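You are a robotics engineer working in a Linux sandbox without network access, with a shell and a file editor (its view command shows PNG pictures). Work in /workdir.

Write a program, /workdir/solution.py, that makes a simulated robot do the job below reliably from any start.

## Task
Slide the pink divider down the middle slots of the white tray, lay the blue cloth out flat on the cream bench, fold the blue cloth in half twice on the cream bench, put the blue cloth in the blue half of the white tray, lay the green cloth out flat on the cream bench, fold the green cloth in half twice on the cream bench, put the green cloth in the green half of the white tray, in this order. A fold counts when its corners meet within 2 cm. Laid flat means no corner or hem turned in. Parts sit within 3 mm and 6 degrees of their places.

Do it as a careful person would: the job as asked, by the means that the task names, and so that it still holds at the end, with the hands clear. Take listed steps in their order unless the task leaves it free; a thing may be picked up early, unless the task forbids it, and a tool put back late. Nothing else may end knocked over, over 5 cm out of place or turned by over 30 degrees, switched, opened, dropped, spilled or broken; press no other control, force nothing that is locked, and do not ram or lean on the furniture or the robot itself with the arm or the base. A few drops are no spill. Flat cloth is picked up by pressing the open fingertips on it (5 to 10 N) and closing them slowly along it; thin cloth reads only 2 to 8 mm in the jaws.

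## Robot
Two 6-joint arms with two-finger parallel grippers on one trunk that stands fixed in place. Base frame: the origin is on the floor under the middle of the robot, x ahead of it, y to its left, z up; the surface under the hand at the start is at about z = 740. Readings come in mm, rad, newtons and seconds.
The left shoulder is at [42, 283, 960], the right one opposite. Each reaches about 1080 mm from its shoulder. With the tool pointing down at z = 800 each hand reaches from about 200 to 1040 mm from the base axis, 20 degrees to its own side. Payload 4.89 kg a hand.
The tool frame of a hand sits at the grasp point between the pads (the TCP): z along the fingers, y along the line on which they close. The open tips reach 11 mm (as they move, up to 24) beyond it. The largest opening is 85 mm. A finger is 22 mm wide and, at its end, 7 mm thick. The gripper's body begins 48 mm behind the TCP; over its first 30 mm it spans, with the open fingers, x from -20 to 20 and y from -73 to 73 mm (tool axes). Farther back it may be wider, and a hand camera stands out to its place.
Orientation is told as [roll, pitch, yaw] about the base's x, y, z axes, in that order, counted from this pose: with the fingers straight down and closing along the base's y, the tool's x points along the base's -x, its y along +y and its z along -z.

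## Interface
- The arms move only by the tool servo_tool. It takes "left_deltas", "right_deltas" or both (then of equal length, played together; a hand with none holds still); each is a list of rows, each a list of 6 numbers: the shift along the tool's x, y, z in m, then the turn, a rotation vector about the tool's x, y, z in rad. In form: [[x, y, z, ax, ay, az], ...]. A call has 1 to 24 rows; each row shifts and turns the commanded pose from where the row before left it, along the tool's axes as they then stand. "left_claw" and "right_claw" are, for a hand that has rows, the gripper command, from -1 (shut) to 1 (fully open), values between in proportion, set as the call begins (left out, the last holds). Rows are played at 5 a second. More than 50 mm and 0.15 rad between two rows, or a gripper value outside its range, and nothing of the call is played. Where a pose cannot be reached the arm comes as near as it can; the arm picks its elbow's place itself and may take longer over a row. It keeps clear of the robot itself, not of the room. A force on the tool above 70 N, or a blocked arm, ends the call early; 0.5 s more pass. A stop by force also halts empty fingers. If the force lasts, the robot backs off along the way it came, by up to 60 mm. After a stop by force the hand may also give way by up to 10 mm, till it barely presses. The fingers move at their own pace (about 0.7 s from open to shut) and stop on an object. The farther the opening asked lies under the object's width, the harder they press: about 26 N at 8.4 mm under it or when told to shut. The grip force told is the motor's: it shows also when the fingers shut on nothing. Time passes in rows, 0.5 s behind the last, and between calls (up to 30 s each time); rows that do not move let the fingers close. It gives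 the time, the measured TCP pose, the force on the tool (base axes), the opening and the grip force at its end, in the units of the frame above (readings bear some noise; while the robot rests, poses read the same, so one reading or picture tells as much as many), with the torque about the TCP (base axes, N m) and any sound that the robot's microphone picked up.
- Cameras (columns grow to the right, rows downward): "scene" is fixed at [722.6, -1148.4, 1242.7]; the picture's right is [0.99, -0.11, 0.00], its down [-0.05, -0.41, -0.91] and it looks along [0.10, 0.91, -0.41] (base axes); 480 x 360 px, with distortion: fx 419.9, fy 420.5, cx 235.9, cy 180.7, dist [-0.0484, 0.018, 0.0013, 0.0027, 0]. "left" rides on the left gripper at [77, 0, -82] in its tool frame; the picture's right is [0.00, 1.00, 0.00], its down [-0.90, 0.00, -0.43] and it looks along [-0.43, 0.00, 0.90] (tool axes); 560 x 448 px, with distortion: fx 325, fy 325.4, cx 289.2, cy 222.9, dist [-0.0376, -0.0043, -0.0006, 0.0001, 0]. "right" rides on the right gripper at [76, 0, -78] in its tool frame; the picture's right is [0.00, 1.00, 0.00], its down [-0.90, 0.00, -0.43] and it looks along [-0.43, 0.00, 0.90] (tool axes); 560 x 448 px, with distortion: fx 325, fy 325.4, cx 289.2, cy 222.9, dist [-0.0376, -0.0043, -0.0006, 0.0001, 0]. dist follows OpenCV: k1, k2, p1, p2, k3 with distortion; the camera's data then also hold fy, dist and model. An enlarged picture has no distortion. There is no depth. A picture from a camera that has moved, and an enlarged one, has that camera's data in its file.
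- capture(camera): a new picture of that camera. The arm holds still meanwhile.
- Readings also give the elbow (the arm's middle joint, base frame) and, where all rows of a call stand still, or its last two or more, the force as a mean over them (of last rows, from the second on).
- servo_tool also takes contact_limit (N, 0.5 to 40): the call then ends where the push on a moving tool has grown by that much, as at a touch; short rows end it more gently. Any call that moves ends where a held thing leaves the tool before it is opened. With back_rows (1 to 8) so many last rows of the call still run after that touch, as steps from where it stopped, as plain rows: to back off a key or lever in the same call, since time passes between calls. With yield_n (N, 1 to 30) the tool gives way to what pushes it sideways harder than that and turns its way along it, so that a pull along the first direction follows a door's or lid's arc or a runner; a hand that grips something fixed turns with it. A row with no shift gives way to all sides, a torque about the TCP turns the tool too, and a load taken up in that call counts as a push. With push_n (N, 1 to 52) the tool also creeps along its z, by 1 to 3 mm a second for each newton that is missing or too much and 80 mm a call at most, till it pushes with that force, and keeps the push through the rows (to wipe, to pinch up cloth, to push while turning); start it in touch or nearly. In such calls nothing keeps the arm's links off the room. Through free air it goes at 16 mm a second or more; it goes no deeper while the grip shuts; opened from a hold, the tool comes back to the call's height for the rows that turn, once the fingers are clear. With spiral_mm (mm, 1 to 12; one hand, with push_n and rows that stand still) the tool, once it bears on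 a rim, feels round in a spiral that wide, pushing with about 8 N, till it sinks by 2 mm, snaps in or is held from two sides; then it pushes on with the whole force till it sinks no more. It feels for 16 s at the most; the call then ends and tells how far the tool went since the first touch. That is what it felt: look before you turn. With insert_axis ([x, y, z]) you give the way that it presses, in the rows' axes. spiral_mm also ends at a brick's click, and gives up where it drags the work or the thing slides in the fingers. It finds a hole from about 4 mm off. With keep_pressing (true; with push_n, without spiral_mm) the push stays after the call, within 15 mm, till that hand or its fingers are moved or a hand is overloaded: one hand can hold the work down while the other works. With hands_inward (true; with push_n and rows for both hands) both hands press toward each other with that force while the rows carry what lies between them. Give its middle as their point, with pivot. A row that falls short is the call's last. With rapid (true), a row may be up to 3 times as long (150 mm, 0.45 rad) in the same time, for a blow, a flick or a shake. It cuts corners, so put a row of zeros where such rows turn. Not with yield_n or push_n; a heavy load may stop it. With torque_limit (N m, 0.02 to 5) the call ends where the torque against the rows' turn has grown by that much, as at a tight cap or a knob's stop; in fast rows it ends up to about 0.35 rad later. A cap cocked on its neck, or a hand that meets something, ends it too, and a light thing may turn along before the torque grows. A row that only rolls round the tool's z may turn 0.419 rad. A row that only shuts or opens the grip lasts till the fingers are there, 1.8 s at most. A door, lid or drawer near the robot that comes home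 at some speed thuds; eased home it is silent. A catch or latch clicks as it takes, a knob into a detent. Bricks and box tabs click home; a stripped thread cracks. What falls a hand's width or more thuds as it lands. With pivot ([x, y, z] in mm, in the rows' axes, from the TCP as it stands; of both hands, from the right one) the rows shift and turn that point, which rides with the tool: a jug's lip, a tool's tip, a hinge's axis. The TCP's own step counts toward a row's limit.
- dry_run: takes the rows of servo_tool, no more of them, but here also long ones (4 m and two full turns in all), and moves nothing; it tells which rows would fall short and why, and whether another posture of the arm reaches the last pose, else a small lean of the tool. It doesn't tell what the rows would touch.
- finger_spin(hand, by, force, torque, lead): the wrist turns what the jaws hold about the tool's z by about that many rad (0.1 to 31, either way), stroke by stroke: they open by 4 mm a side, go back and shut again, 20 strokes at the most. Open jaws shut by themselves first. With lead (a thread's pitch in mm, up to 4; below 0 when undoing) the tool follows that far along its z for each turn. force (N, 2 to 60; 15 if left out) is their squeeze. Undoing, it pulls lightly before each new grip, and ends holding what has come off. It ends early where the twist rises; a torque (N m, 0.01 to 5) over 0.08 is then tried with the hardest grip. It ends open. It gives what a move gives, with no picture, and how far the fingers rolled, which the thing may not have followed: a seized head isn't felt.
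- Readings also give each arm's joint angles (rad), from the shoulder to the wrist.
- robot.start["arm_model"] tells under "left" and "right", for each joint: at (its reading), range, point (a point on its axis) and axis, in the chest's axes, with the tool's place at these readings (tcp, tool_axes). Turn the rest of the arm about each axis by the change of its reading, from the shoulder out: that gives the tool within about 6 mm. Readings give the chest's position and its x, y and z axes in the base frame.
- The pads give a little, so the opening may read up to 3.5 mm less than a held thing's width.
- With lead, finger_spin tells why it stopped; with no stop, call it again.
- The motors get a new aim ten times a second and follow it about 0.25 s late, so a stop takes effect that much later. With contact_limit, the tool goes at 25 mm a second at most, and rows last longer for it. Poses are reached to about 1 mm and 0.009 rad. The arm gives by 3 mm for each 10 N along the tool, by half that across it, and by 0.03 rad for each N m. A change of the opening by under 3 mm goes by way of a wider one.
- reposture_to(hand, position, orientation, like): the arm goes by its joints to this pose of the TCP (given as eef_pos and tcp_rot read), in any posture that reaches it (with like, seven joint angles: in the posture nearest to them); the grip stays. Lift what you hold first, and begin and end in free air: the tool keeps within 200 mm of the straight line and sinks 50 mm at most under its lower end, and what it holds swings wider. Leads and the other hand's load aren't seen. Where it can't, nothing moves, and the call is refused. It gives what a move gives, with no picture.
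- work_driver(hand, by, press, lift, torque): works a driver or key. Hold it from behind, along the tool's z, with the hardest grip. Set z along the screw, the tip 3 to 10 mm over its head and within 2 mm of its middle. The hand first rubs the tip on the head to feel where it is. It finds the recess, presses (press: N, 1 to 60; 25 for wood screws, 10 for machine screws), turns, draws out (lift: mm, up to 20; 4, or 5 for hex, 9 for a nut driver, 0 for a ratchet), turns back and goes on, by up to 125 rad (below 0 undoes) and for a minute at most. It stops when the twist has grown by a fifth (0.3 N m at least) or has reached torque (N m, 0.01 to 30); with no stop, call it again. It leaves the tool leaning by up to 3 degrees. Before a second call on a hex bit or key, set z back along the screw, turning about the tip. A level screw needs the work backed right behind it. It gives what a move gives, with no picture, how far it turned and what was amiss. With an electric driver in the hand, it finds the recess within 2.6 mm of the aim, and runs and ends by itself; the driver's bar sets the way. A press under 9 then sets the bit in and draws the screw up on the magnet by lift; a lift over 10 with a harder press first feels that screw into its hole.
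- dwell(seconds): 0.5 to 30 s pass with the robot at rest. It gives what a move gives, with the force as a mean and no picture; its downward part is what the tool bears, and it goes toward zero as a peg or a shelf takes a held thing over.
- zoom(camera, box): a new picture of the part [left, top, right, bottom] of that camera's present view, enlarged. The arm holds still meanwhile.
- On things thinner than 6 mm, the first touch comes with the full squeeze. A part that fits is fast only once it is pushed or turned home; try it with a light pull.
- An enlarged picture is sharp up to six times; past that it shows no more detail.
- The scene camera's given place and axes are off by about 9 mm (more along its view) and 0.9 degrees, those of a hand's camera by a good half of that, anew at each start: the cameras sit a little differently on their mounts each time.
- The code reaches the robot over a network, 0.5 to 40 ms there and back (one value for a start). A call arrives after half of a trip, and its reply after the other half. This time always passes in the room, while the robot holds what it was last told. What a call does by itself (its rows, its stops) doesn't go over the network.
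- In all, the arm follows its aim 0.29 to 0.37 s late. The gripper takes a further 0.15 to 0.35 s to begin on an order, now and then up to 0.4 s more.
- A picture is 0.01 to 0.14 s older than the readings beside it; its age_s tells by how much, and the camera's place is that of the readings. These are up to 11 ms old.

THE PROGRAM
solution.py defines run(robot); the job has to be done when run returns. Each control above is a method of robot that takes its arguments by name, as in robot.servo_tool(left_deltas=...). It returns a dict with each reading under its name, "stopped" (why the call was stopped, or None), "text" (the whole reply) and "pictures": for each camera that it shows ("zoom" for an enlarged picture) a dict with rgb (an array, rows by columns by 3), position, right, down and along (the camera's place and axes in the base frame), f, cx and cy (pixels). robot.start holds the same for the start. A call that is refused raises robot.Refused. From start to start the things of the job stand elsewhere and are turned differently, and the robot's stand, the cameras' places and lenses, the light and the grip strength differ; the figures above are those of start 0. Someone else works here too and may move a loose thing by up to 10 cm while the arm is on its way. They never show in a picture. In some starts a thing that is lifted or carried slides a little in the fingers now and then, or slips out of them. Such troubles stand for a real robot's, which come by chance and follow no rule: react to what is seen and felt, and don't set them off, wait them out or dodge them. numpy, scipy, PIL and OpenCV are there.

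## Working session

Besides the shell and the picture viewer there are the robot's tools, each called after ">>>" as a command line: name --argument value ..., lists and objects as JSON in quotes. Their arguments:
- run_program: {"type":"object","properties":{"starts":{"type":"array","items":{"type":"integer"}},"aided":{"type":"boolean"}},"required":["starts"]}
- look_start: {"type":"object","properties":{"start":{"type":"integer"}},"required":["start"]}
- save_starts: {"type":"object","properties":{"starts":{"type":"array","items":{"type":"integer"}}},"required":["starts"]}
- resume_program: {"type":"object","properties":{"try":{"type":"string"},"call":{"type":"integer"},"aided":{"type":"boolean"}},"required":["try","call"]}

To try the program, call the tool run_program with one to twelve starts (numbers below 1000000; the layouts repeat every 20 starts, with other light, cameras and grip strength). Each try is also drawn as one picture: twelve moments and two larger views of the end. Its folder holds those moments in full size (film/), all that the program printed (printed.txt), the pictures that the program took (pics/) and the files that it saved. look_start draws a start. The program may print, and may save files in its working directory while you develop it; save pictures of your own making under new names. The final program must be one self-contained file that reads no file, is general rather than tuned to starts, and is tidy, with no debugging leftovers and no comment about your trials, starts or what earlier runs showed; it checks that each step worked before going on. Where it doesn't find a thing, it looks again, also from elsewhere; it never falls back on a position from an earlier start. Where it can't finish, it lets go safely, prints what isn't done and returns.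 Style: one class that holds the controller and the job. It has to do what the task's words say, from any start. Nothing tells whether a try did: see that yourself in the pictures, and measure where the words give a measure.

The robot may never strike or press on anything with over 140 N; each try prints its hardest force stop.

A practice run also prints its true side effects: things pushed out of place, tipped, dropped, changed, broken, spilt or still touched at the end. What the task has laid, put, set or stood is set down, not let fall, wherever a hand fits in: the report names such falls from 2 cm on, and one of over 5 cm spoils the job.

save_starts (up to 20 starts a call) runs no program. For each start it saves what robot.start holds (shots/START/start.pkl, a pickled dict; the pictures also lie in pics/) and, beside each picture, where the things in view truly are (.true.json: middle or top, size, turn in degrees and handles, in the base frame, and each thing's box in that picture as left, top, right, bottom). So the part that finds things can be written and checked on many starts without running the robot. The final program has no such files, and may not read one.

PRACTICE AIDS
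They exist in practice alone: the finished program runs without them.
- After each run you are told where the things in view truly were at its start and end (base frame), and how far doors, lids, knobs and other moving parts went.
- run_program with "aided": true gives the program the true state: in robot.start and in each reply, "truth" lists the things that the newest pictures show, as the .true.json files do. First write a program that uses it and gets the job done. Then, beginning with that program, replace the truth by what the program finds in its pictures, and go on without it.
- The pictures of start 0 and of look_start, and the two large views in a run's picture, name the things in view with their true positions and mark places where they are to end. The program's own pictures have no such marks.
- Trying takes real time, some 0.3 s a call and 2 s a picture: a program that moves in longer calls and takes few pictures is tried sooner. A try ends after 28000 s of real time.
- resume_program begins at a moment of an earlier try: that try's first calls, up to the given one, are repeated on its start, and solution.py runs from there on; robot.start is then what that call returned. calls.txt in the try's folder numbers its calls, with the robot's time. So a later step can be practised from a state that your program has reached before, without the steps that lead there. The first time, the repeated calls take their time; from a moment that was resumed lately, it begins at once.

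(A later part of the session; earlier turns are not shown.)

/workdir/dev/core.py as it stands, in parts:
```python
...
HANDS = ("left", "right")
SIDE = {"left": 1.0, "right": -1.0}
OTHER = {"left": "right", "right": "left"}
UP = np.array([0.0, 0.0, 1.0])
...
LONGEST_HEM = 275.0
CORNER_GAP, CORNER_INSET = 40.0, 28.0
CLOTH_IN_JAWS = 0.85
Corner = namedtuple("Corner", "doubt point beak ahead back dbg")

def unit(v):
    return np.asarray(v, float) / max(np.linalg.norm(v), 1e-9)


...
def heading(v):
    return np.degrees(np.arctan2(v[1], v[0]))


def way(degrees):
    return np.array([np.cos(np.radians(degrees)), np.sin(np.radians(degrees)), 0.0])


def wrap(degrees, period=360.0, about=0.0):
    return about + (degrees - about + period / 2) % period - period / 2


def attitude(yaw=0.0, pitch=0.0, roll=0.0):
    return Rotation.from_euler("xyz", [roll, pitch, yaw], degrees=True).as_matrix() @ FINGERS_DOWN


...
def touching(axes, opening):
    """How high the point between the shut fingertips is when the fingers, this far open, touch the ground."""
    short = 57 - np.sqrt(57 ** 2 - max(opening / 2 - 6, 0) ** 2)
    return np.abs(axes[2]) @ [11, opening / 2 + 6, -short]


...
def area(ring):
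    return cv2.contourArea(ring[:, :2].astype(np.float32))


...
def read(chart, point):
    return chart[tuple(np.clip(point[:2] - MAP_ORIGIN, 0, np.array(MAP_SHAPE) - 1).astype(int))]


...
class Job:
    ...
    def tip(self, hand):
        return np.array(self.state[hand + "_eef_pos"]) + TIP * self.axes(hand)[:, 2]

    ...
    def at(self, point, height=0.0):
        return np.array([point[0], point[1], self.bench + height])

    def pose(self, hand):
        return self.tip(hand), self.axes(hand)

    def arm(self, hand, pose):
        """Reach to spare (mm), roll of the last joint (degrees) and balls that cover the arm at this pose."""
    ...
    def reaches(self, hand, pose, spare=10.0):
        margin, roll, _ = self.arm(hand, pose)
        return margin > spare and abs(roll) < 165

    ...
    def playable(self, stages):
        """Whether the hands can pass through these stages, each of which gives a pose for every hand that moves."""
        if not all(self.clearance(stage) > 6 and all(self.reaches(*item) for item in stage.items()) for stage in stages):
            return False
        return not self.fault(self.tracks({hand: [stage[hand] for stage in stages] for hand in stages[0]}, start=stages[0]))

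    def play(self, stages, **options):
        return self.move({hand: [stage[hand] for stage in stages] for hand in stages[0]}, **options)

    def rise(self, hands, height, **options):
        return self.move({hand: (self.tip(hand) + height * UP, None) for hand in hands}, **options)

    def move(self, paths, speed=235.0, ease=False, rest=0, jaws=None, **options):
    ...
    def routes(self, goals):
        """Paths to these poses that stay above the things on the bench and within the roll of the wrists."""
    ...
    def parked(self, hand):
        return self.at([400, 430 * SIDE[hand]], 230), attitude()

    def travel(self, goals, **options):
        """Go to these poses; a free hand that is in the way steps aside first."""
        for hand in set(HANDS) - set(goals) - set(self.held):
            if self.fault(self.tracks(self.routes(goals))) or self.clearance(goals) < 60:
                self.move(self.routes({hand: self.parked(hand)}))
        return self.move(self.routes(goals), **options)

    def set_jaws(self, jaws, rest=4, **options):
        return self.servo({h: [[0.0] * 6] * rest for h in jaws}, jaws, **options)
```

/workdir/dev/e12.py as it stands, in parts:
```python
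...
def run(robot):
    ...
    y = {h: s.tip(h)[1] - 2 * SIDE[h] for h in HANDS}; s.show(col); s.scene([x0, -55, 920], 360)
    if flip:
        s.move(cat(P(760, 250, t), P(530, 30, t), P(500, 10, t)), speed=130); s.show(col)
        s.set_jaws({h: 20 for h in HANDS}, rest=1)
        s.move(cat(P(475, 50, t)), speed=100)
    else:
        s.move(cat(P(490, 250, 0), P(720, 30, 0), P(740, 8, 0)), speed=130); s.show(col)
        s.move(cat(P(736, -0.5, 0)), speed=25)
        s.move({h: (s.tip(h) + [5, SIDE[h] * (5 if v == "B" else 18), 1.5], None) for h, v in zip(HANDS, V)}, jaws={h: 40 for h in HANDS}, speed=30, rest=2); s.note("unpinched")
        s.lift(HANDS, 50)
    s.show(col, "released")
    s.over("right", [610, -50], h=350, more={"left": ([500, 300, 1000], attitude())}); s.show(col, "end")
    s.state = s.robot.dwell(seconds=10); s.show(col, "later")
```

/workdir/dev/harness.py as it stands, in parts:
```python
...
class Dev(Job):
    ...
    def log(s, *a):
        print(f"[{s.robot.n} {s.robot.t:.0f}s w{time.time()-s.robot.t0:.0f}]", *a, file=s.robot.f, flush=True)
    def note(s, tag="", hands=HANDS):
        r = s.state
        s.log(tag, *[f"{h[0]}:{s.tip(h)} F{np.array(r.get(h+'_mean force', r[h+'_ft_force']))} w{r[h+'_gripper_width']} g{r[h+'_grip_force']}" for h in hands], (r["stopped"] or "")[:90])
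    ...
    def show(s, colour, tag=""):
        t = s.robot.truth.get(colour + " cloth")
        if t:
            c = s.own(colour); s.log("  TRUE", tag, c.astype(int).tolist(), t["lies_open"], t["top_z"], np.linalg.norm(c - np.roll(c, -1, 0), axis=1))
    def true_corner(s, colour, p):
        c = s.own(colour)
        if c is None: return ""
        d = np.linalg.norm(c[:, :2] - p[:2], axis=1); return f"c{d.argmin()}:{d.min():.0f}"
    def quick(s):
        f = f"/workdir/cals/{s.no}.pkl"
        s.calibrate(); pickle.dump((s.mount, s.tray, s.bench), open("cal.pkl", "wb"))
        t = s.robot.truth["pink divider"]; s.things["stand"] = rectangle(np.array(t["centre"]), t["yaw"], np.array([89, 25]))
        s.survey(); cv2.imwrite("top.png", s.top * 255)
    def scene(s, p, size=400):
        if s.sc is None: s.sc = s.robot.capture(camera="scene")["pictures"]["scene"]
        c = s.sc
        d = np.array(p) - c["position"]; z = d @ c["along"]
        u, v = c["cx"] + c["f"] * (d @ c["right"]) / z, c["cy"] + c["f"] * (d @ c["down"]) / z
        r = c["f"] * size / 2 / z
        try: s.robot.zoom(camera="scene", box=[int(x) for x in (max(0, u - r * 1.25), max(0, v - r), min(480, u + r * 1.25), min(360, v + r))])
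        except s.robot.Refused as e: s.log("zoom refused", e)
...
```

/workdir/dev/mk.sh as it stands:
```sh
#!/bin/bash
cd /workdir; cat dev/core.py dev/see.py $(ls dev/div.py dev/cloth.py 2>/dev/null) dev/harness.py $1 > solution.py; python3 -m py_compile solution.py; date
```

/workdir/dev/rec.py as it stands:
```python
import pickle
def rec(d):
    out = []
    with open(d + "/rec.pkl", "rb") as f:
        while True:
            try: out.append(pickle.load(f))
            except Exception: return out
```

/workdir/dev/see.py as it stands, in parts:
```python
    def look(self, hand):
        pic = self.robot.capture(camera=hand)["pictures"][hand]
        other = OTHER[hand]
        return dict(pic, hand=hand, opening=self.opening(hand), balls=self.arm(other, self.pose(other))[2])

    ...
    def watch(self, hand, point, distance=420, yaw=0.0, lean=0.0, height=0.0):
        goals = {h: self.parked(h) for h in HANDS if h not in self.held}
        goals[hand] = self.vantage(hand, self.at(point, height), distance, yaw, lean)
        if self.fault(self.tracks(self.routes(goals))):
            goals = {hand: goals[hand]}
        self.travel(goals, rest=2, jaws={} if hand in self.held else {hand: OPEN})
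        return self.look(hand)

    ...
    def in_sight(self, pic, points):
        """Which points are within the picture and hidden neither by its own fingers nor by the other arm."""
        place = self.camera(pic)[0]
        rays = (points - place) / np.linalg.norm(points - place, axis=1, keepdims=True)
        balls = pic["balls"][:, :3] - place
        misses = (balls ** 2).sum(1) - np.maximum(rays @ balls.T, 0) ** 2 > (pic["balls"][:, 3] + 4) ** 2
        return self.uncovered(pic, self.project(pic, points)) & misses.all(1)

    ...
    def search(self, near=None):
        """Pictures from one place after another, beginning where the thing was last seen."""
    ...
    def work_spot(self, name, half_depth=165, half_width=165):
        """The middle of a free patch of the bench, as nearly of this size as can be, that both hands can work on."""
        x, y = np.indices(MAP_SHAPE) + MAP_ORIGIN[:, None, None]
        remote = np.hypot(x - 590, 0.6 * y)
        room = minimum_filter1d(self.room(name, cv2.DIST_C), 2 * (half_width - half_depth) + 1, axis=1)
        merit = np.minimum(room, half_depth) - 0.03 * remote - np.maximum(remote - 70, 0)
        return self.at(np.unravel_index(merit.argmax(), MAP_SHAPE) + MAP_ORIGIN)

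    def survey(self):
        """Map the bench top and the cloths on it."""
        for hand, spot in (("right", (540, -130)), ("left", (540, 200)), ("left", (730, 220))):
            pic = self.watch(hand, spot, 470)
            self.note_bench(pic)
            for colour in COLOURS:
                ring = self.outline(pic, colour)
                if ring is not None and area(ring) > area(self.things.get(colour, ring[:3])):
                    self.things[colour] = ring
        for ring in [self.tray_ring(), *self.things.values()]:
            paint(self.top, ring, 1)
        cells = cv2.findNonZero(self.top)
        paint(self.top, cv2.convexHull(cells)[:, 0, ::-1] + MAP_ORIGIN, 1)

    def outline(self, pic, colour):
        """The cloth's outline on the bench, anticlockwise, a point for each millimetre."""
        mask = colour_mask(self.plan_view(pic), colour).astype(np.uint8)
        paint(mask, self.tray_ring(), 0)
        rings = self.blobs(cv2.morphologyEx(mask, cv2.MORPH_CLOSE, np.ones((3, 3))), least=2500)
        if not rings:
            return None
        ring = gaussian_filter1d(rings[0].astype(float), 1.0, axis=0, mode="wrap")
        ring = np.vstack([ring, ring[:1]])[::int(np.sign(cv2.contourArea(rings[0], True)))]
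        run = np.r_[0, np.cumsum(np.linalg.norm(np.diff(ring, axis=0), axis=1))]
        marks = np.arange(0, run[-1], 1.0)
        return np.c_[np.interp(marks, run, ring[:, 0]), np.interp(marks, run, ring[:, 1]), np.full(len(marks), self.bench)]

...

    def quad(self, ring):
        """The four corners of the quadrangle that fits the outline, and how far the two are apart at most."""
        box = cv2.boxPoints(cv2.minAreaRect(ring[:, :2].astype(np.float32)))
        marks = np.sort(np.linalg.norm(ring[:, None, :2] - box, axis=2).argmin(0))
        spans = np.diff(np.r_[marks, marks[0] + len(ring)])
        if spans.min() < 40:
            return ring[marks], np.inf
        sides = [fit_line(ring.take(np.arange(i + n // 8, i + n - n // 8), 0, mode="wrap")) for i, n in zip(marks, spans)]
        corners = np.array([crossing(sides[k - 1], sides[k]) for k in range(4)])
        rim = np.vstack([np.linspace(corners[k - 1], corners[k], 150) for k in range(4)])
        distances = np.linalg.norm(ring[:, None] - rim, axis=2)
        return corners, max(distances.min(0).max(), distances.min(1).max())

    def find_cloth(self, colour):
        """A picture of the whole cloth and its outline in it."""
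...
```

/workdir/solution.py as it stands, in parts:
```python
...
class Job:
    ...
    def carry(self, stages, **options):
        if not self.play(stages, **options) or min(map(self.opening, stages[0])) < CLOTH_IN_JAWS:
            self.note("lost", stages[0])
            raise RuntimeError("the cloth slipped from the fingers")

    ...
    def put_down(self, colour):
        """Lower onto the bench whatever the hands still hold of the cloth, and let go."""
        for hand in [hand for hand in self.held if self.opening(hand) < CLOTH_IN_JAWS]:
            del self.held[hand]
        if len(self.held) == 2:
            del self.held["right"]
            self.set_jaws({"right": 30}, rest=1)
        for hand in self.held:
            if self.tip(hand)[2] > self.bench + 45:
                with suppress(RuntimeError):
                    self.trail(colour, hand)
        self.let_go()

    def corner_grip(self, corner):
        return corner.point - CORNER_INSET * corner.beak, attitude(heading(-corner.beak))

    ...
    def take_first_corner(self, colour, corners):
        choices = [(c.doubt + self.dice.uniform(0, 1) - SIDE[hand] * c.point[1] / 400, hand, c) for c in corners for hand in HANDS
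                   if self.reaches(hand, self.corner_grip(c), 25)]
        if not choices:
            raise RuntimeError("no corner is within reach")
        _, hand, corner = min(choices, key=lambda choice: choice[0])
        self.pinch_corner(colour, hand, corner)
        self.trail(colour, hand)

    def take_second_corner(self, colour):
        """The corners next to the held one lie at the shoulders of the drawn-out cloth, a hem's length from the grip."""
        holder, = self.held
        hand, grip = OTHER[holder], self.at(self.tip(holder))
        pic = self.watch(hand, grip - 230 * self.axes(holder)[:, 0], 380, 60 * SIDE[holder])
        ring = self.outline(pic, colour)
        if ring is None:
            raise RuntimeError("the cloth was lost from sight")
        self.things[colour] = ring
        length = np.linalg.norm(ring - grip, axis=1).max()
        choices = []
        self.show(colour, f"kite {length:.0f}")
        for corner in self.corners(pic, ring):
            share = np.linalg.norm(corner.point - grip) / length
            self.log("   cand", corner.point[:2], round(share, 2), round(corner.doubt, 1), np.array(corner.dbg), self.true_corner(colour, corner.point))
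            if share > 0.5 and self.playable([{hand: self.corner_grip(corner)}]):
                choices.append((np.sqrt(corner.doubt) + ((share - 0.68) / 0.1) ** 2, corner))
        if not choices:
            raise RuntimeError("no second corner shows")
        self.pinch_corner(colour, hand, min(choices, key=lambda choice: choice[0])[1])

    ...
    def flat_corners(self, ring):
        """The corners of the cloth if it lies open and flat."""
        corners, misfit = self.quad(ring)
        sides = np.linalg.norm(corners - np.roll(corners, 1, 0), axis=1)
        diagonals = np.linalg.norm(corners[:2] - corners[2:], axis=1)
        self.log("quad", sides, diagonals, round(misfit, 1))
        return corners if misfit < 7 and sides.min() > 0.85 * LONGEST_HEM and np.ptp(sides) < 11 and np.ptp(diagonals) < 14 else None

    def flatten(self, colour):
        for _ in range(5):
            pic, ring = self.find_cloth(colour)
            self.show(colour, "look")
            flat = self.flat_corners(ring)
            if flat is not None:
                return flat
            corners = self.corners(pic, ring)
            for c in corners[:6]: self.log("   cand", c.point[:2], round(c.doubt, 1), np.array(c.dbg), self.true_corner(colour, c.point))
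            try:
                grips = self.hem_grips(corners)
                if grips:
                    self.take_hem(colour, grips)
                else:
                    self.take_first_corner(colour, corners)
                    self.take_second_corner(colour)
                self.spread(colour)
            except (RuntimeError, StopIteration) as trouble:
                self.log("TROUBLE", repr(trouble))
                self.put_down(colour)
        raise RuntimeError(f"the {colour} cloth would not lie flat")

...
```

View /workdir/view/s.png

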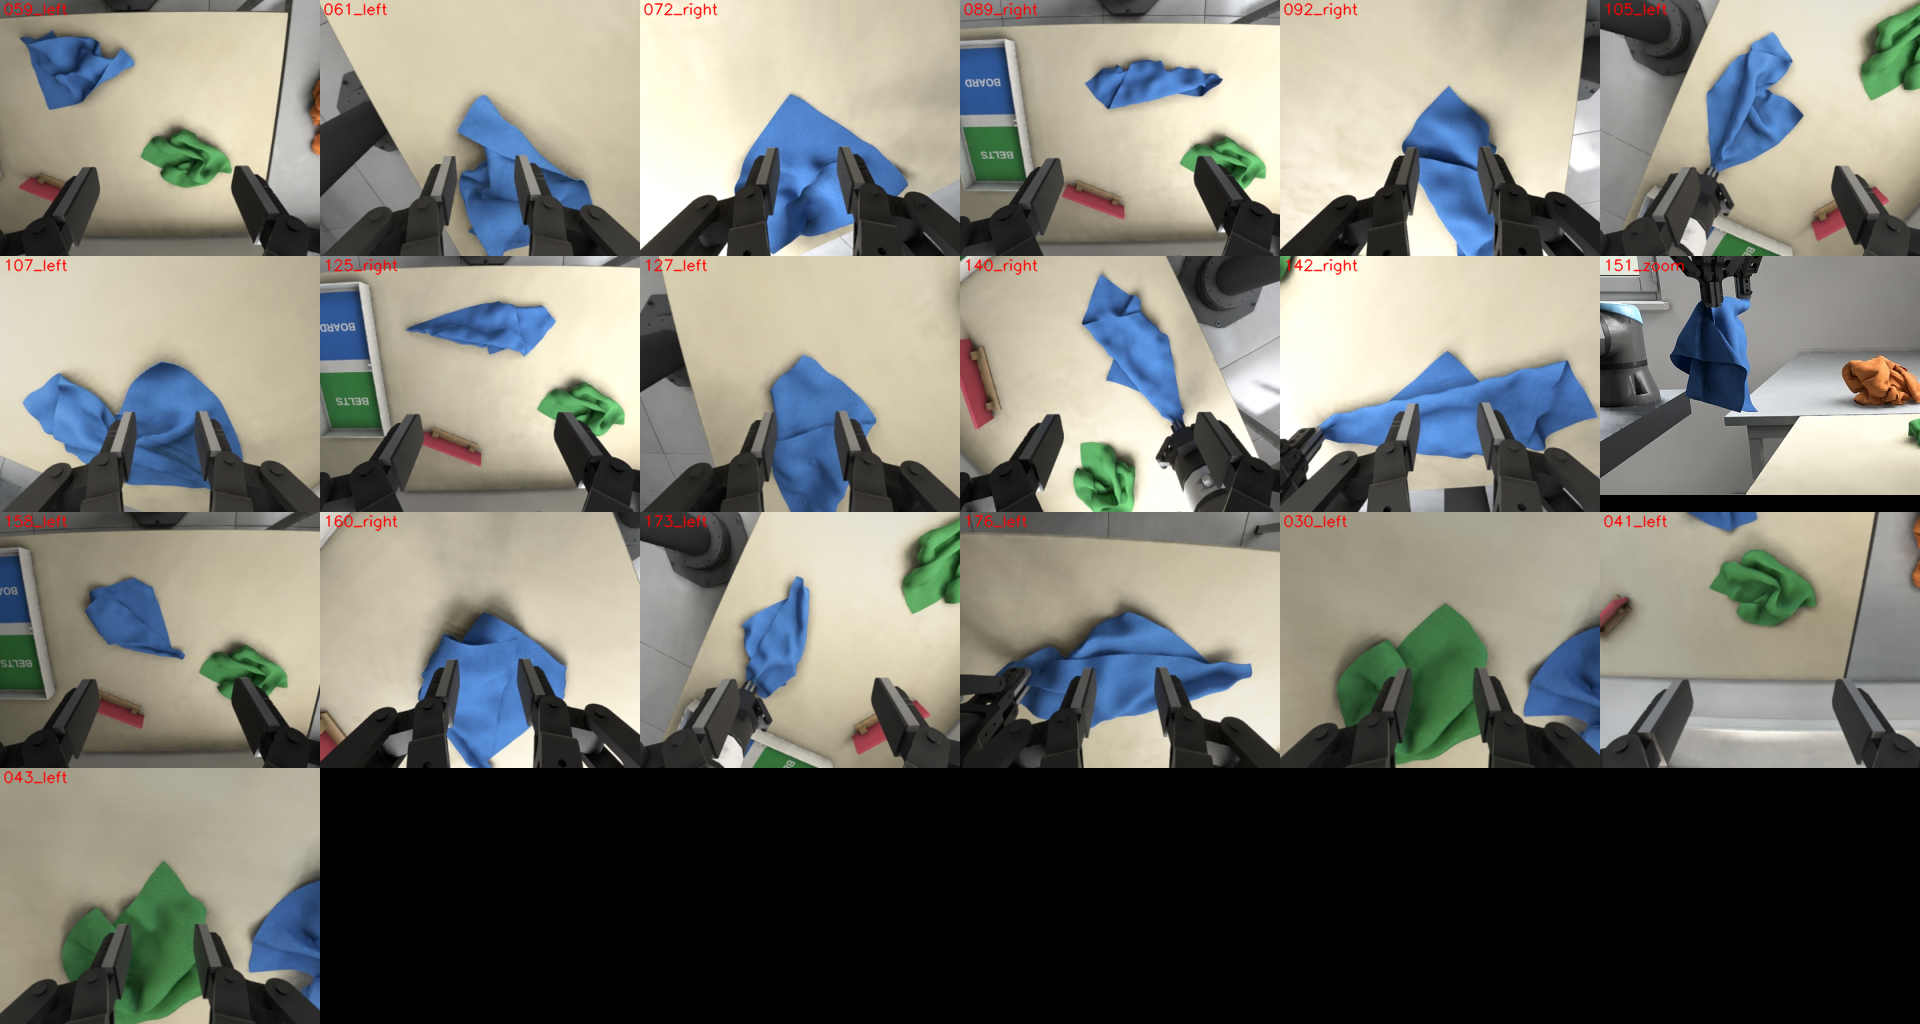

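```bash
cd /workdir; cat > dev/t5.py <<'E'
import sys, glob; sys.path.insert(0,'dev')
from rec import rec
import numpy as np
for d in sorted(glob.glob(f"runs/{sys.argv[1]}_*")):
    R = rec(d)
    for i, (n, name, kw, r, p) in enumerate(R):
        for h in ("left", "right"):
            if kw.get("push_n") and kw.get(h + "_claw", 1) < -0.8:
                print(d[-7:], n, h[0], " | ".join(f"z{q[3][h+'_eef_pos'][2]-24:.1f} F{q[3][h+'_ft_force'][2]:.0f} T{np.array(q[3][h+'_wrist_torque'][:2])} w{q[3][h+'_gripper_width']}" for q in R[i-1:i+2]), R[i+2][3].get(h+'_gripper_width'))
E
python3 dev/t5.py 023 | cut -c1-170; python3 - <<'E'
import cv2, numpy as np
a=cv2.imread('/workdir/runs/023_start6/pics/132_right.png')[20:250,160:420]; b=cv2.imread('/workdir/runs/023_start6/pics/104_right.png')[50:280,170:430]
c=cv2.imread('/workdir/runs/023_start4/pics/142_right.png')[130:360,250:510]
f=lambda x: cv2.resize(np.clip((x[...,0].astype(float)-np.median(x[80:150,80:180,0]))*4+140,0,255).astype(np.uint8),None,fx=2.4,fy=2.4,interpolation=cv2.INTER_CUBIC)
cv2.imwrite('/workdir/view/s.png',np.hstack([f(a),f(b),f(c)]))
E
```

```text
_start0 29 r z739.6 F7 T[-0.02  0.09] w40.7 | z741.6 F7 T[ 0.05 -0.01] w3.9 | z741.5 F6 T[0.04 0.  ] w1.9 1.9
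_start0 37 l z740.5 F7 T[-0.13 -0.07] w40.4 | z742.2 F8 T[-0.01 -0.1 ] w5.7 | z742.2 F8 T[-0.05 -0.09] w5.7 0.0
_start0 56 r z739.9 F6 T[-0.11  0.07] w40.8 | z741.8 F8 T[0.03 0.03] w5.0 | z741.5 F5 T[-0.01 -0.02] w0.0 0.0
_start0 67 r z739.8 F7 T[-0.09 -0.08] w40.9 | z742.0 F6 T[-0.09 -0.04] w6.0 | z742.0 F8 T[-0.07 -0.03] w2.5 2.5
_start0 80 l z740.1 F7 T[0.09 0.07] w40.1 | z741.9 F7 T[0.   0.03] w5.1 | z741.7 F8 T[0.05 0.04] w1.1 1.1
_start1 28 l z739.8 F7 T[0.01 0.12] w39.9 | z741.4 F8 T[-0.01  0.02] w5.2 | z741.1 F5 T[ 0.   -0.06] w0.1 0.1
_start1 39 l z739.5 F7 T[0.04 0.19] w40.7 | z741.2 F7 T[0.05 0.02] w4.2 | z741.3 F7 T[0.05 0.03] w2.0 2.0
_start2 29 r z739.5 F8 T[-0.02  0.08] w41.0 | z741.3 F5 T[0.03 0.  ] w4.6 | z741.2 F6 T[-0.05  0.03] w2.0 2.0
_start2 37 l z740.5 F4 T[-0.08 -0.07] w40.5 | z742.2 F8 T[-0.02 -0.09] w6.2 | z742.2 F8 T[-0.02 -0.1 ] w6.2 0.0
_start2 56 l z739.5 F9 T[0.01 0.15] w40.7 | z741.3 F6 T[0.01 0.01] w3.2 | z741.3 F8 T[-0.01  0.05] w1.8 1.8
_start2 70 r z740.6 F7 T[0.13 0.1 ] w41.1 | z742.5 F7 T[0.03 0.02] w3.5 | z742.4 F6 T[0.06 0.03] w1.3 29.5
_start2 83 r z739.4 F9 T[-0.03  0.05] w41.1 | z741.2 F5 T[0.   0.04] w2.8 | z741.2 F6 T[ 0.02 -0.01] w2.4 2.4
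_start2 103 l z740.8 F7 T[-0.02  0.  ] w40.5 | z742.8 F7 T[0.05 0.02] w5.1 | z742.8 F7 T[-0.02 -0.05] w5.1 5.1
_start2 116 r z740.7 F7 T[-0.05  0.08] w40.3 | z742.3 F6 T[-0.02  0.02] w3.9 | z742.2 F7 T[0.02 0.02] w1.9 1.9
_start2 133 r z739.5 F6 T[0.   0.12] w39.9 | z741.3 F7 T[-0.01 -0.01] w4.4 | z741.2 F8 T[ 0.   -0.02] w1.7 1.7
_start2 147 l z740.0 F7 T[0.06 0.12] w40.6 | z742.1 F5 T[0.03 0.02] w3.9 | z742.1 F5 T[ 0.02 -0.01] w1.4 1.4
_start3 28 l z739.5 F8 T[0.03 0.02] w40.1 | z741.2 F7 T[-0.01 -0.01] w4.4 | z740.9 F6 T[-0.01 -0.02] w0.2 0.2
_start3 39 l z739.5 F9 T[0.07 0.08] w40.6 | z741.2 F7 T[ 0.07 -0.02] w3.8 | z741.1 F7 T[0.05 0.03] w2.0 2.0
_start4 29 r z739.7 F8 T[-0.03  0.11] w40.4 | z741.3 F7 T[-0.03 -0.03] w4.4 | z741.2 F6 T[-0.01  0.03] w2.0 2.0
_start4 37 l z740.5 F8 T[ 0.01 -0.04] w40.7 | z742.4 F7 T[-0.03 -0.06] w4.6 | z742.3 F7 T[-0.01 -0.04] w1.9 1.9
_start4 53 l z739.7 F6 T[-0.09 -0.09] w40.2 | z741.4 F7 T[-0.01  0.  ] w3.9 | z741.5 F7 T[ 0.   -0.04] w2.3 2.3
_start4 61 r z739.7 F10 T[-0.07  0.04] w40.5 | z741.3 F6 T[-0.01  0.  ] w1.9 | z741.1 F6 T[0. 0.] w0.0 0.0
_start4 77 r z739.5 F8 T[-0.04  0.04] w40.9 | z741.3 F8 T[-0.04  0.  ] w2.6 | z741.3 F7 T[-0.01  0.01] w2.0 2.0
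_start4 90 l z739.7 F7 T[-0.01  0.03] w40.7 | z741.5 F7 T[0.02 0.03] w2.7 | z741.3 F5 T[-0.01  0.03] w0.1 0.1
_start4 106 l z739.6 F7 T[0.02 0.04] w39.8 | z741.4 F8 T[0.01 0.  ] w4.2 | z741.4 F6 T[ 0.   -0.03] w1.0 1.0
_start4 119 r z739.9 F8 T[-0.03  0.09] w40.0 | z741.6 F7 T[-0.08  0.05] w3.8 | z741.5 F8 T[-0.02  0.09] w1.2 1.2
_start4 135 r z741.4 F6 T[-0.02 -0.08] w40.4 | z743.1 F8 T[ 0.05 -0.01] w6.0 | z743.1 F7 T[ 0.03 -0.04] w6.0 6.0
_start4 148 l z739.9 F5 T[-0.12  0.02] w40.5 | z741.7 F8 T[-0.1  -0.03] w3.6 | z741.7 F7 T[-0.05  0.03] w1.6 1.6
_start6 29 r z739.6 F6 T[-0.08  0.06] w40.5 | z741.4 F7 T[0.04 0.03] w4.3 | z741.3 F6 T[ 0.03 -0.05] w2.0 2.0
_start6 37 l z740.4 F7 T[-0.03 -0.06] w40.4 | z742.2 F8 T[-0.02 -0.07] w2.7 | z742.2 F6 T[-0.01 -0.05] w2.7 2.3
_start6 53 l z751.9 F6 T[0.08 0.15] w40.6 | z742.6 F-1 T[-0.03 -0.02] w4.4 | z742.6 F0 T[-0.01 -0.05] w0.0 0.0
_start6 64 l z739.5 F9 T[0.02 0.04] w40.3 | z741.4 F6 T[-0.02  0.  ] w4.2 | z741.3 F7 T[ 0.03 -0.01] w2.0 2.0
_start6 72 r z739.6 F6 T[-0.14  0.11] w40.4 | z741.2 F6 T[0.01 0.02] w3.3 | z741.1 F5 T[-0.02  0.  ] w1.6 1.6
_start6 88 r z739.6 F8 T[0.04 0.07] w41.0 | z741.3 F7 T[-0.01  0.06] w4.2 | z741.3 F8 T[0.   0.01] w1.9 1.7
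_start6 96 l z739.6 F7 T[0.03 0.08] w40.4 | z741.3 F7 T[0.   0.07] w3.9 | z741.2 F9 T[0.05 0.04] w1.9 1.9
_start6 112 r z739.6 F8 T[-0.01  0.03] w40.4 | z741.6 F7 T[-0.02  0.  ] w3.9 | z741.5 F6 T[ 0.   -0.01] w2.1 1.5
_start6 120 l z739.7 F8 T[0.07 0.09] w40.4 | z741.3 F7 T[-0.01  0.07] w4.1 | z741.2 F6 T[-0.01  0.02] w1.7 1.7
```

View /workdir/view/s.png

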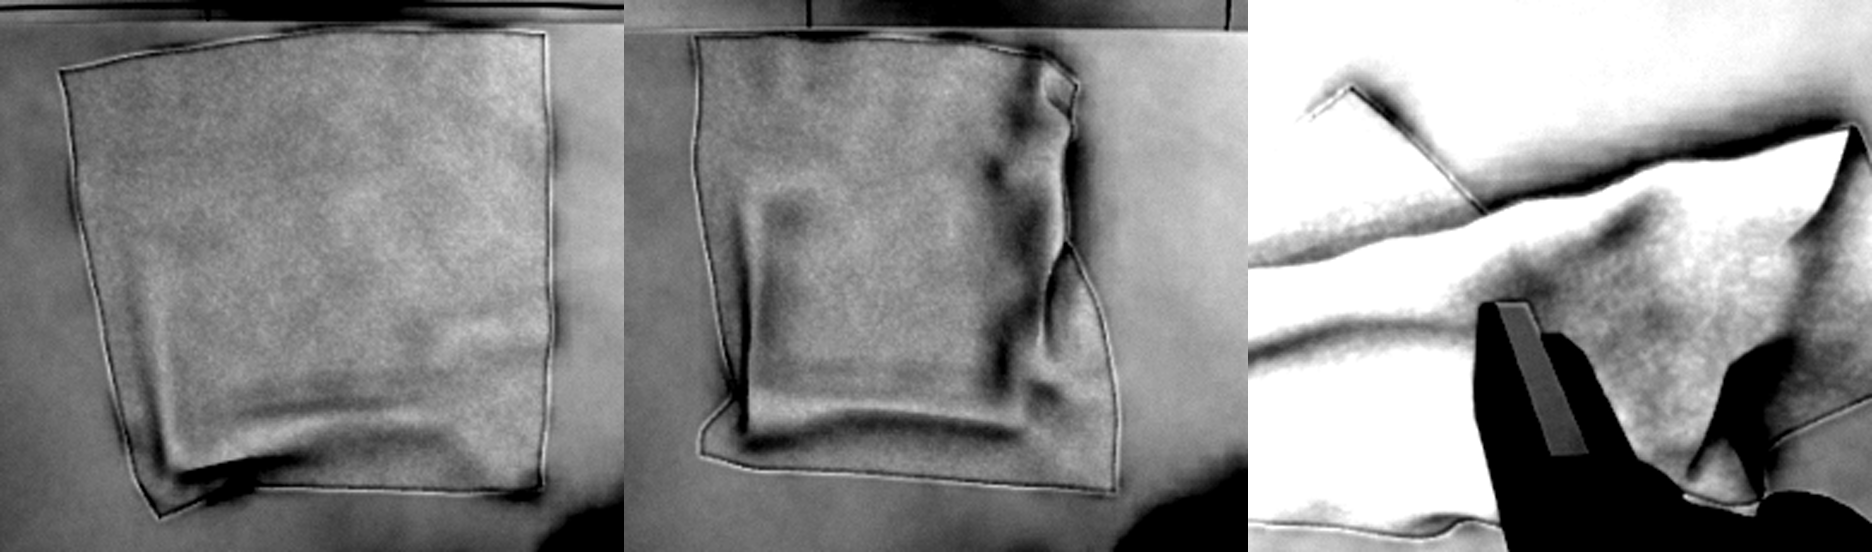

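```bash
cd /workdir; cat > dev/cloth.py <<'E'
    def pressing(self, grips, gap, height=0.0):
        return {hand: (self.at(point, touching(axes, gap) + height), axes) for hand, (point, axes) in grips.items()}

    def press(self, grips, gap, force):
        self.move(self.pressing(grips, gap, 14), jaws=dict.fromkeys(grips, gap), speed=100)
        self.move(self.pressing(grips, gap), contact_limit=force)
        self.set_jaws(dict.fromkeys(grips, gap), rest=2, push_n=force)

    def pinch(self, grips, gap):
        """Press the open fingertips on the cloth and close them along it. Tells whether all have caught some."""
        self.press(grips, gap, PINCH_FORCE)
        self.set_jaws(dict.fromkeys(grips, 4.5), rest=3, push_n=PINCH_FORCE)
        self.set_jaws(dict.fromkeys(grips, 0), rest=3)
        self.held.update(dict.fromkeys(grips, "cloth"))
        self.note(f"pinched {gap}", grips)
        return min(map(self.opening, grips)) > CLOTH_IN_JAWS

    def carry(self, stages, **options):
        if not self.play(stages, **options) or min(map(self.opening, stages[0])) < CLOTH_IN_JAWS:
            self.note("lost", stages[0])
            raise RuntimeError("the cloth slipped from the fingers")

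    def let_go(self, hands, width=30):
        self.set_jaws(dict.fromkeys(hands, width), rest=2)
        self.held = {hand: thing for hand, thing in self.held.items() if hand not in hands}
        self.move({hand: (self.at(self.tip(hand), max(self.tip(hand)[2] - self.bench, 75)), None) for hand in hands})

    def put_down(self, colour):
        """Lower onto the bench whatever the hands may still hold of the cloth, and let go."""
        for hand in sorted(self.held, key=self.opening):
            if len(self.held) == 1 and self.tip(hand)[2] > self.bench + 45:
                with suppress(RuntimeError):
                    self.trail(colour, hand)
                self.travel({hand: (self.at(self.tip(hand) if self.tip(hand)[2] < self.bench + 45 else self.work_spot(colour), 20), self.axes(hand))})
            self.let_go([hand])

    def corner_grip(self, corner, inset=None):
        return corner.point - (inset or CORNER_INSET) * corner.beak, attitude(heading(-corner.beak))

    def pinch_corner(self, colour, hand, corner):
        """Look at the corner from close by, and pinch up a ridge along its diagonal."""
        for more in (0, 4, 8):
            gap = CORNER_GAP + 2 * more
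            self.travel(self.pressing({hand: self.corner_grip(corner)}, gap, 80), jaws={hand: gap}, rest=2)
            pic = self.look(hand)
            ring = self.outline(pic, colour)
            near = [c for c in self.corners(pic, ring) if np.linalg.norm(c.point - corner.point) < 35 and c.beak @ corner.beak > 0.7]
            if not near:
                break
            self.log(" corner", hand, near[0].point[:2], round(near[0].doubt, 1), np.array(near[0].dbg), "moved", near[0].point[:2] - corner.point[:2], "TRUE", self.true_corner(colour, near[0].point))
            corner = near[0] if self.playable([{hand: self.pose(hand)}, {hand: self.corner_grip(near[0])}]) else corner
            if self.pinch({hand: self.corner_grip(corner, CORNER_INSET + more)}, gap):
                return
            self.rise([hand], 20)
            self.let_go([hand])
        raise RuntimeError("the corner could not be picked up")

    def hoisted(self, hand, point, height, axes):
        """The pose this high above the point, or as much nearer to the arm's own side as it has to be."""
        points = np.linspace(self.at(point, height), self.at([580, 300 * SIDE[hand]], height), 40)
        return next((p for p in points if self.arm(hand, (p, axes))[0] > 20), points[-1]), axes

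    def trail(self, colour, hand):
        """Let the cloth hang from one hand, then draw it out along the bench: its far end is one of its corners."""
        onward = way(90 * SIDE[hand])
        middle = self.work_spot(colour, 125, 270)
        axes = attitude(heading(-onward))
        self.travel({OTHER[hand]: self.parked(OTHER[hand])})
        self.carry([{hand: self.hoisted(hand, self.things[colour].mean(0), 395, self.axes(hand))}], ease=True)
        self.carry([{hand: pose} for pose in self.routes({hand: self.hoisted(hand, middle - 230 * onward, 395, axes)})[hand]], ease=True, rest=2)
        self.carry([{hand: self.hoisted(hand, middle + run * onward, height, axes)} for run, height in ((-160, 310), (130, 45), (220, 15))], speed=180)

    def hem_doubt(self, ring, corner, end):
        """How unlike a hem that lies open the outline is from this corner toward that point."""
        chord = end - corner.point
        length = np.linalg.norm(chord)
        sign, edge = max((1, corner.ahead), (-1, corner.back), key=lambda side: side[1] @ chord)
        first = np.linalg.norm(ring - corner.point, axis=1).argmin()
        bulges = (ring.take(first + sign * np.arange(int(0.7 * length) + 1), 0, mode="wrap") - corner.point) @ np.cross(chord, UP) * sign / length
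        return (wrap(heading(edge) - heading(chord)) / 14) ** 2 + (bulges.max() / 10) ** 2 + (bulges.min() / 18) ** 2 + (max(abs(length - 255) - 20, 0) / 7) ** 2

    def hanging(self, middle, height, width, forward, turn=0.0):
        """Both hands with the cloth between them; the held corners point apart and, by forward, along x."""
        return {hand: (self.at(middle, height) + SIDE[hand] * width / 2 * way(90 + turn), attitude(heading([-forward, -SIDE[hand]]) + turn))
                for hand in HANDS}

    def lifting(self, grips, by_hem, spot):
        """The stages that take two grips up to hang the cloth over the spot, and which way its corners then point."""
        line = grips["left"][0] - grips["right"][0]
        width, turn = np.linalg.norm(line[:2]) - 6, wrap(heading(line) - 90)
        forward = by_hem * np.sign(sum(axes[:, 0] for _, axes in grips.values()) @ way(turn))
        halfway = (grips["left"][0] - line / 2 + spot) / 2
        return [self.pressing(grips, 0, 50), self.hanging(halfway, 200, width, forward, 0.6 * turn), self.hanging(spot, 315, width, forward)], forward

    def take_hem(self, colour, pic, ring, spot):
        """Pinch both ends of a hem, if one lies open."""
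        choices = []
        for left, right in permutations(self.corners(pic, ring), 2):
            doubt = (left.doubt + right.doubt + self.hem_doubt(ring, left, right.point) + self.hem_doubt(ring, right, left.point)) / 2
            if doubt < 9 and self.playable(self.lifting({"left": self.corner_grip(left), "right": self.corner_grip(right)}, True, spot)[0]):
                choices.append((doubt - (left.point - right.point)[1] / 400, {"left": left, "right": right}))
        if not choices:
            return False
        ends = min(choices, key=lambda choice: choice[0])[1]
        self.log(" hem", np.array([c[0] for c in choices]))
        first, second = sorted(ends, key=lambda hand: -ends[hand].doubt)
        self.pinch_corner(colour, first, ends[first])
        slack = 18 * unit(ends[second].point - ends[first].point)
        self.carry([{first: (self.tip(first) + 15 * UP, None)}, {first: (self.tip(first) + 25 * UP + slack, None)}], speed=80)
        self.pinch_corner(colour, second, ends[second])
        return True

    def take_first_corner(self, colour, pic, ring):
        choices = [(np.sqrt(c.doubt) + self.dice.uniform(0, 1) - SIDE[hand] * (c.point[1] + 150) / 400, hand, c)
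                   for c in self.corners(pic, ring) for hand in HANDS if self.reaches(hand, self.corner_grip(c), 25)]
        if not choices:
            raise RuntimeError("no corner is within reach")
        _, hand, corner = min(choices, key=lambda choice: choice[0])
        self.pinch_corner(colour, hand, corner)
        self.trail(colour, hand)

    def take_next_corner(self, colour, spot):
        """The free hand takes the other end of the held hem, or else a far corner. Tells whether it is the hem."""
        holder, = self.held
        hand, held = OTHER[holder], self.at(self.tip(holder) + CORNER_INSET * self.axes(holder)[:, 0])
        pic = self.watch(hand, (spot[0], held[1] - 230 * SIDE[holder]), 400, 60 * SIDE[holder])
        ring = self.things[colour] = self.outline(pic, colour)
        choices = []
        self.show(colour, "next")
        for corner in self.corners(pic, ring):
            distance, hem_doubt = np.linalg.norm(corner.point - held), self.hem_doubt(ring, corner, held)
            by_hem = hem_doubt + corner.doubt / 4 < 8
            fine = distance > 150 and self.playable(self.lifting({holder: self.pose(holder), hand: self.corner_grip(corner)}, by_hem, spot)[0])
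            self.log("   cand", corner.point[:2], round(distance), round(hem_doubt, 1), round(corner.doubt, 1), np.array(corner.dbg), self.true_corner(colour, corner.point), fine)
            if fine:
                choices.append((not by_hem, np.sqrt(corner.doubt) + (hem_doubt if by_hem else -distance / 12), corner))
        if not choices:
            raise RuntimeError("no second corner shows")
        across, _, corner = min(choices, key=lambda choice: choice[:2])
        self.pinch_corner(colour, hand, corner)
        return not across

    def spread(self, by_hem, spot):
        """Lift the cloth by the two held corners, pull it taut between them, and draw it out on the bench."""
        stages, forward = self.lifting({hand: self.pose(hand) for hand in HANDS}, by_hem, spot)
        self.carry(stages, ease=True)
        self.move(self.hanging(spot, 315, 350, forward), speed=12, contact_limit=2)
        width = np.linalg.norm(self.tip("left") - self.tip("right")) - 4
        self.note(f"taut {width:.0f} {by_hem} {forward}"); self.scene(self.at(spot, 180), 400)
        path = ((-135, 315), (-125, 270), (90, 30), (125, 8)) if by_hem else ((-135, 260), (-125, 200), (50, 30), (110, 12))
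        self.carry([self.hanging(spot + (forward or 1) * way(0) * path[0][0], path[0][1], width, forward)], ease=True, rest=2)
        self.carry([self.hanging(spot + (forward or 1) * way(0) * run, height, width, forward) for run, height in path[1:]], speed=130)

    def unpinch(self):
        """Open the fingers while they press, so that they smooth out the ridges they made."""
        grips = {hand: (self.tip(hand) - 3 * self.axes(hand)[:, 0], self.axes(hand)) for hand in HANDS}
        self.move(self.pressing(grips, 0, 1), speed=25)
        self.set_jaws(dict.fromkeys(HANDS, 0), rest=2, push_n=4)
        self.note("pressed")
        self.move({hand: (self.tip(hand) + 7 * self.axes(hand)[:, 0] - UNPINCH * UP, None) for hand in HANDS}, jaws=dict.fromkeys(HANDS, CORNER_GAP), speed=30, rest=3)
        self.note("unpinched")
        self.held = {}
        self.rise(HANDS, 60)

    def open_out(self, colour, pic, ring):
        """Go from corner to corner until the hands hold both ends of a hem, and lay the cloth out by that."""
        spot = self.work_spot(colour)
        by_hem = self.take_hem(colour, pic, ring, spot)
        if not by_hem:
            self.take_first_corner(colour, pic, ring)
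        for _ in range(3):
            by_hem = by_hem or self.take_next_corner(colour, spot)
            self.spread(by_hem, spot)
            if by_hem:
                return self.unpinch()
            self.let_go(list(self.held)[:1])
        self.let_go(list(self.held))

    def pull_flat(self, ring):
        """Press on two opposite corners and draw them apart, then the other two."""
        tips = ring[self.extremes(ring)]
        for a, b in sorted(zip(tips[:2], tips[2:]), key=lambda ends: np.linalg.norm(ends[0] - ends[1])):
            ends = dict(zip(HANDS, (a, b) if a[1] > b[1] else (b, a)))
            outward = {hand: unit(ends[hand] - ends[OTHER[hand]]) for hand in HANDS}
            grips = {hand: (ends[hand] - PULL[0] * outward[hand], attitude(wrap(heading(outward[hand]) + PULL[1], 180, -20 * SIDE[hand]))) for hand in HANDS}
            stroke = np.clip(np.sqrt(0.5) * np.linalg.norm(tips - np.roll(tips, 1, 0), axis=1).max() - np.linalg.norm(a - b) / 2, 0, 20) + 4
            self.travel(self.pressing(grips, 0, 40), jaws=dict.fromkeys(HANDS, 0))
            self.press(grips, 0, PULL[2])
            self.move({hand: (self.tip(hand) + stroke * outward[hand], None) for hand in HANDS}, speed=20, push_n=PULL[2])
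            self.note(f"pulled {stroke:.0f}")
            self.rise(HANDS, 40)

    def flat_corners(self, ring):
        """The corners of the cloth if it lies open and flat."""
        corners, misfit = self.quad(ring)
        sides = np.linalg.norm(corners - np.roll(corners, 1, 0), axis=1)
        diagonals = np.linalg.norm(corners[:2] - corners[2:], axis=1)
        self.log("quad", sides, diagonals, round(misfit, 1), round(np.sqrt(area(ring))))
        return corners if misfit < 7 and sides.min() > 0.85 * LONGEST_HEM and np.ptp(sides) < 11 and np.ptp(diagonals) < 14 else None

    def flatten(self, colour):
        pulls = 0
        for _ in range(5):
            pic, ring = self.find_cloth(colour)
            self.show(colour, "look")
            flat = self.flat_corners(ring)
            if flat is not None:
                return flat
            try:
                if pulls < 2 and area(ring) > (0.82 * LONGEST_HEM) ** 2 and self.quad(ring)[1] < 30 - 18 * pulls:
                    pulls += 1
                    self.pull_flat(ring)
                else:
                    pulls = 0
                    self.open_out(colour, pic, ring)
            except RuntimeError as trouble:
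                self.log("TROUBLE", repr(trouble))
                self.put_down(colour)
        raise RuntimeError(f"the {colour} cloth would not lie flat")

E
python3 - <<'E'
p='/workdir/dev/core.py'; s=open(p).read()
s=s.replace("CLOTH_IN_JAWS = 0.85\n","CLOTH_IN_JAWS, PINCH_FORCE = 0.5, 7.0\n")
open(p,'w').write(s)
p='/workdir/dev/see.py'; s=open(p).read()
s=s.replace('''    def quad(self, ring):''','''    def extremes(self, ring):
        """The indices of the outline's four outermost points."""
        box = cv2.boxPoints(cv2.minAreaRect(ring[:, :2].astype(np.float32)))
        return np.sort((ring[:, :2] @ np.array([unit(box[k] - box[k - 1]) + unit(box[k] - box[k - 3]) for k in range(4)]).T).argmax(0))

    def quad(self, ring):''')
s=s.replace('''        box = cv2.boxPoints(cv2.minAreaRect(ring[:, :2].astype(np.float32)))
        marks = np.sort(np.linalg.norm(ring[:, None, :2] - box, axis=2).argmin(0))
''','''        marks = self.extremes(ring)
''')
s=s.replace('''        if not rings:
            return None
        ring = gaussian''','''        if not rings:
            raise RuntimeError(f"the {colour} cloth is not in sight")
        ring = gaussian''')
s=s.replace('''                ring = self.outline(pic, colour)
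                if ring is not None and area(ring) > area(self.things.get(colour, ring[:3])):
                    self.things[colour] = ring
''','''                with suppress(RuntimeError):
                    ring = self.outline(pic, colour)
                    self.things[colour] = max(ring, self.things.get(colour, ring), key=area)
''')
s=s.replace('''            ring = self.outline(pic, colour)
            if ring is not None and not self.in_sight(pic, ring).all():
                pic = next(self.search((ring.min(0) + ring.max(0)) / 2))
                ring = self.outline(pic, colour)
            if ring is not None:
                self.things''','''            with suppress(RuntimeError):
                ring = self.outline(pic, colour)
                if not self.in_sight(pic, ring).all() or np.linalg.norm(ring.mean(0)[:2] - pic["position"][:2]) > 70:
                    pic = next(self.search((ring.min(0) + ring.max(0)) / 2))
                    ring = self.outline(pic, colour)
                self.things''')
open(p,'w').write(s)
E
cat > dev/f4.py <<'E'
def main(s):
    global PINCH_FORCE, CORNER_GAP, CORNER_INSET, UNPINCH, PULL
    s.quick(); k = s.no
    s.dice = np.random.default_rng(k)
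    PINCH_FORCE = (7, 10)[k % 2]; CORNER_GAP, CORNER_INSET = ((40, 28), (46, 31))[k // 2 % 2]; UNPINCH = (0, 1.5)[k // 4 % 2]; PULL = ((18, 0, 4), (15, 90, 4), (18, 0, 7))[k % 3]
    s.log(PINCH_FORCE, CORNER_GAP, UNPINCH, PULL)
    s.flatten("blue")
E
dev/mk.sh dev/f4.py; nproc
```

```text
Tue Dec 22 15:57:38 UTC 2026
2
```

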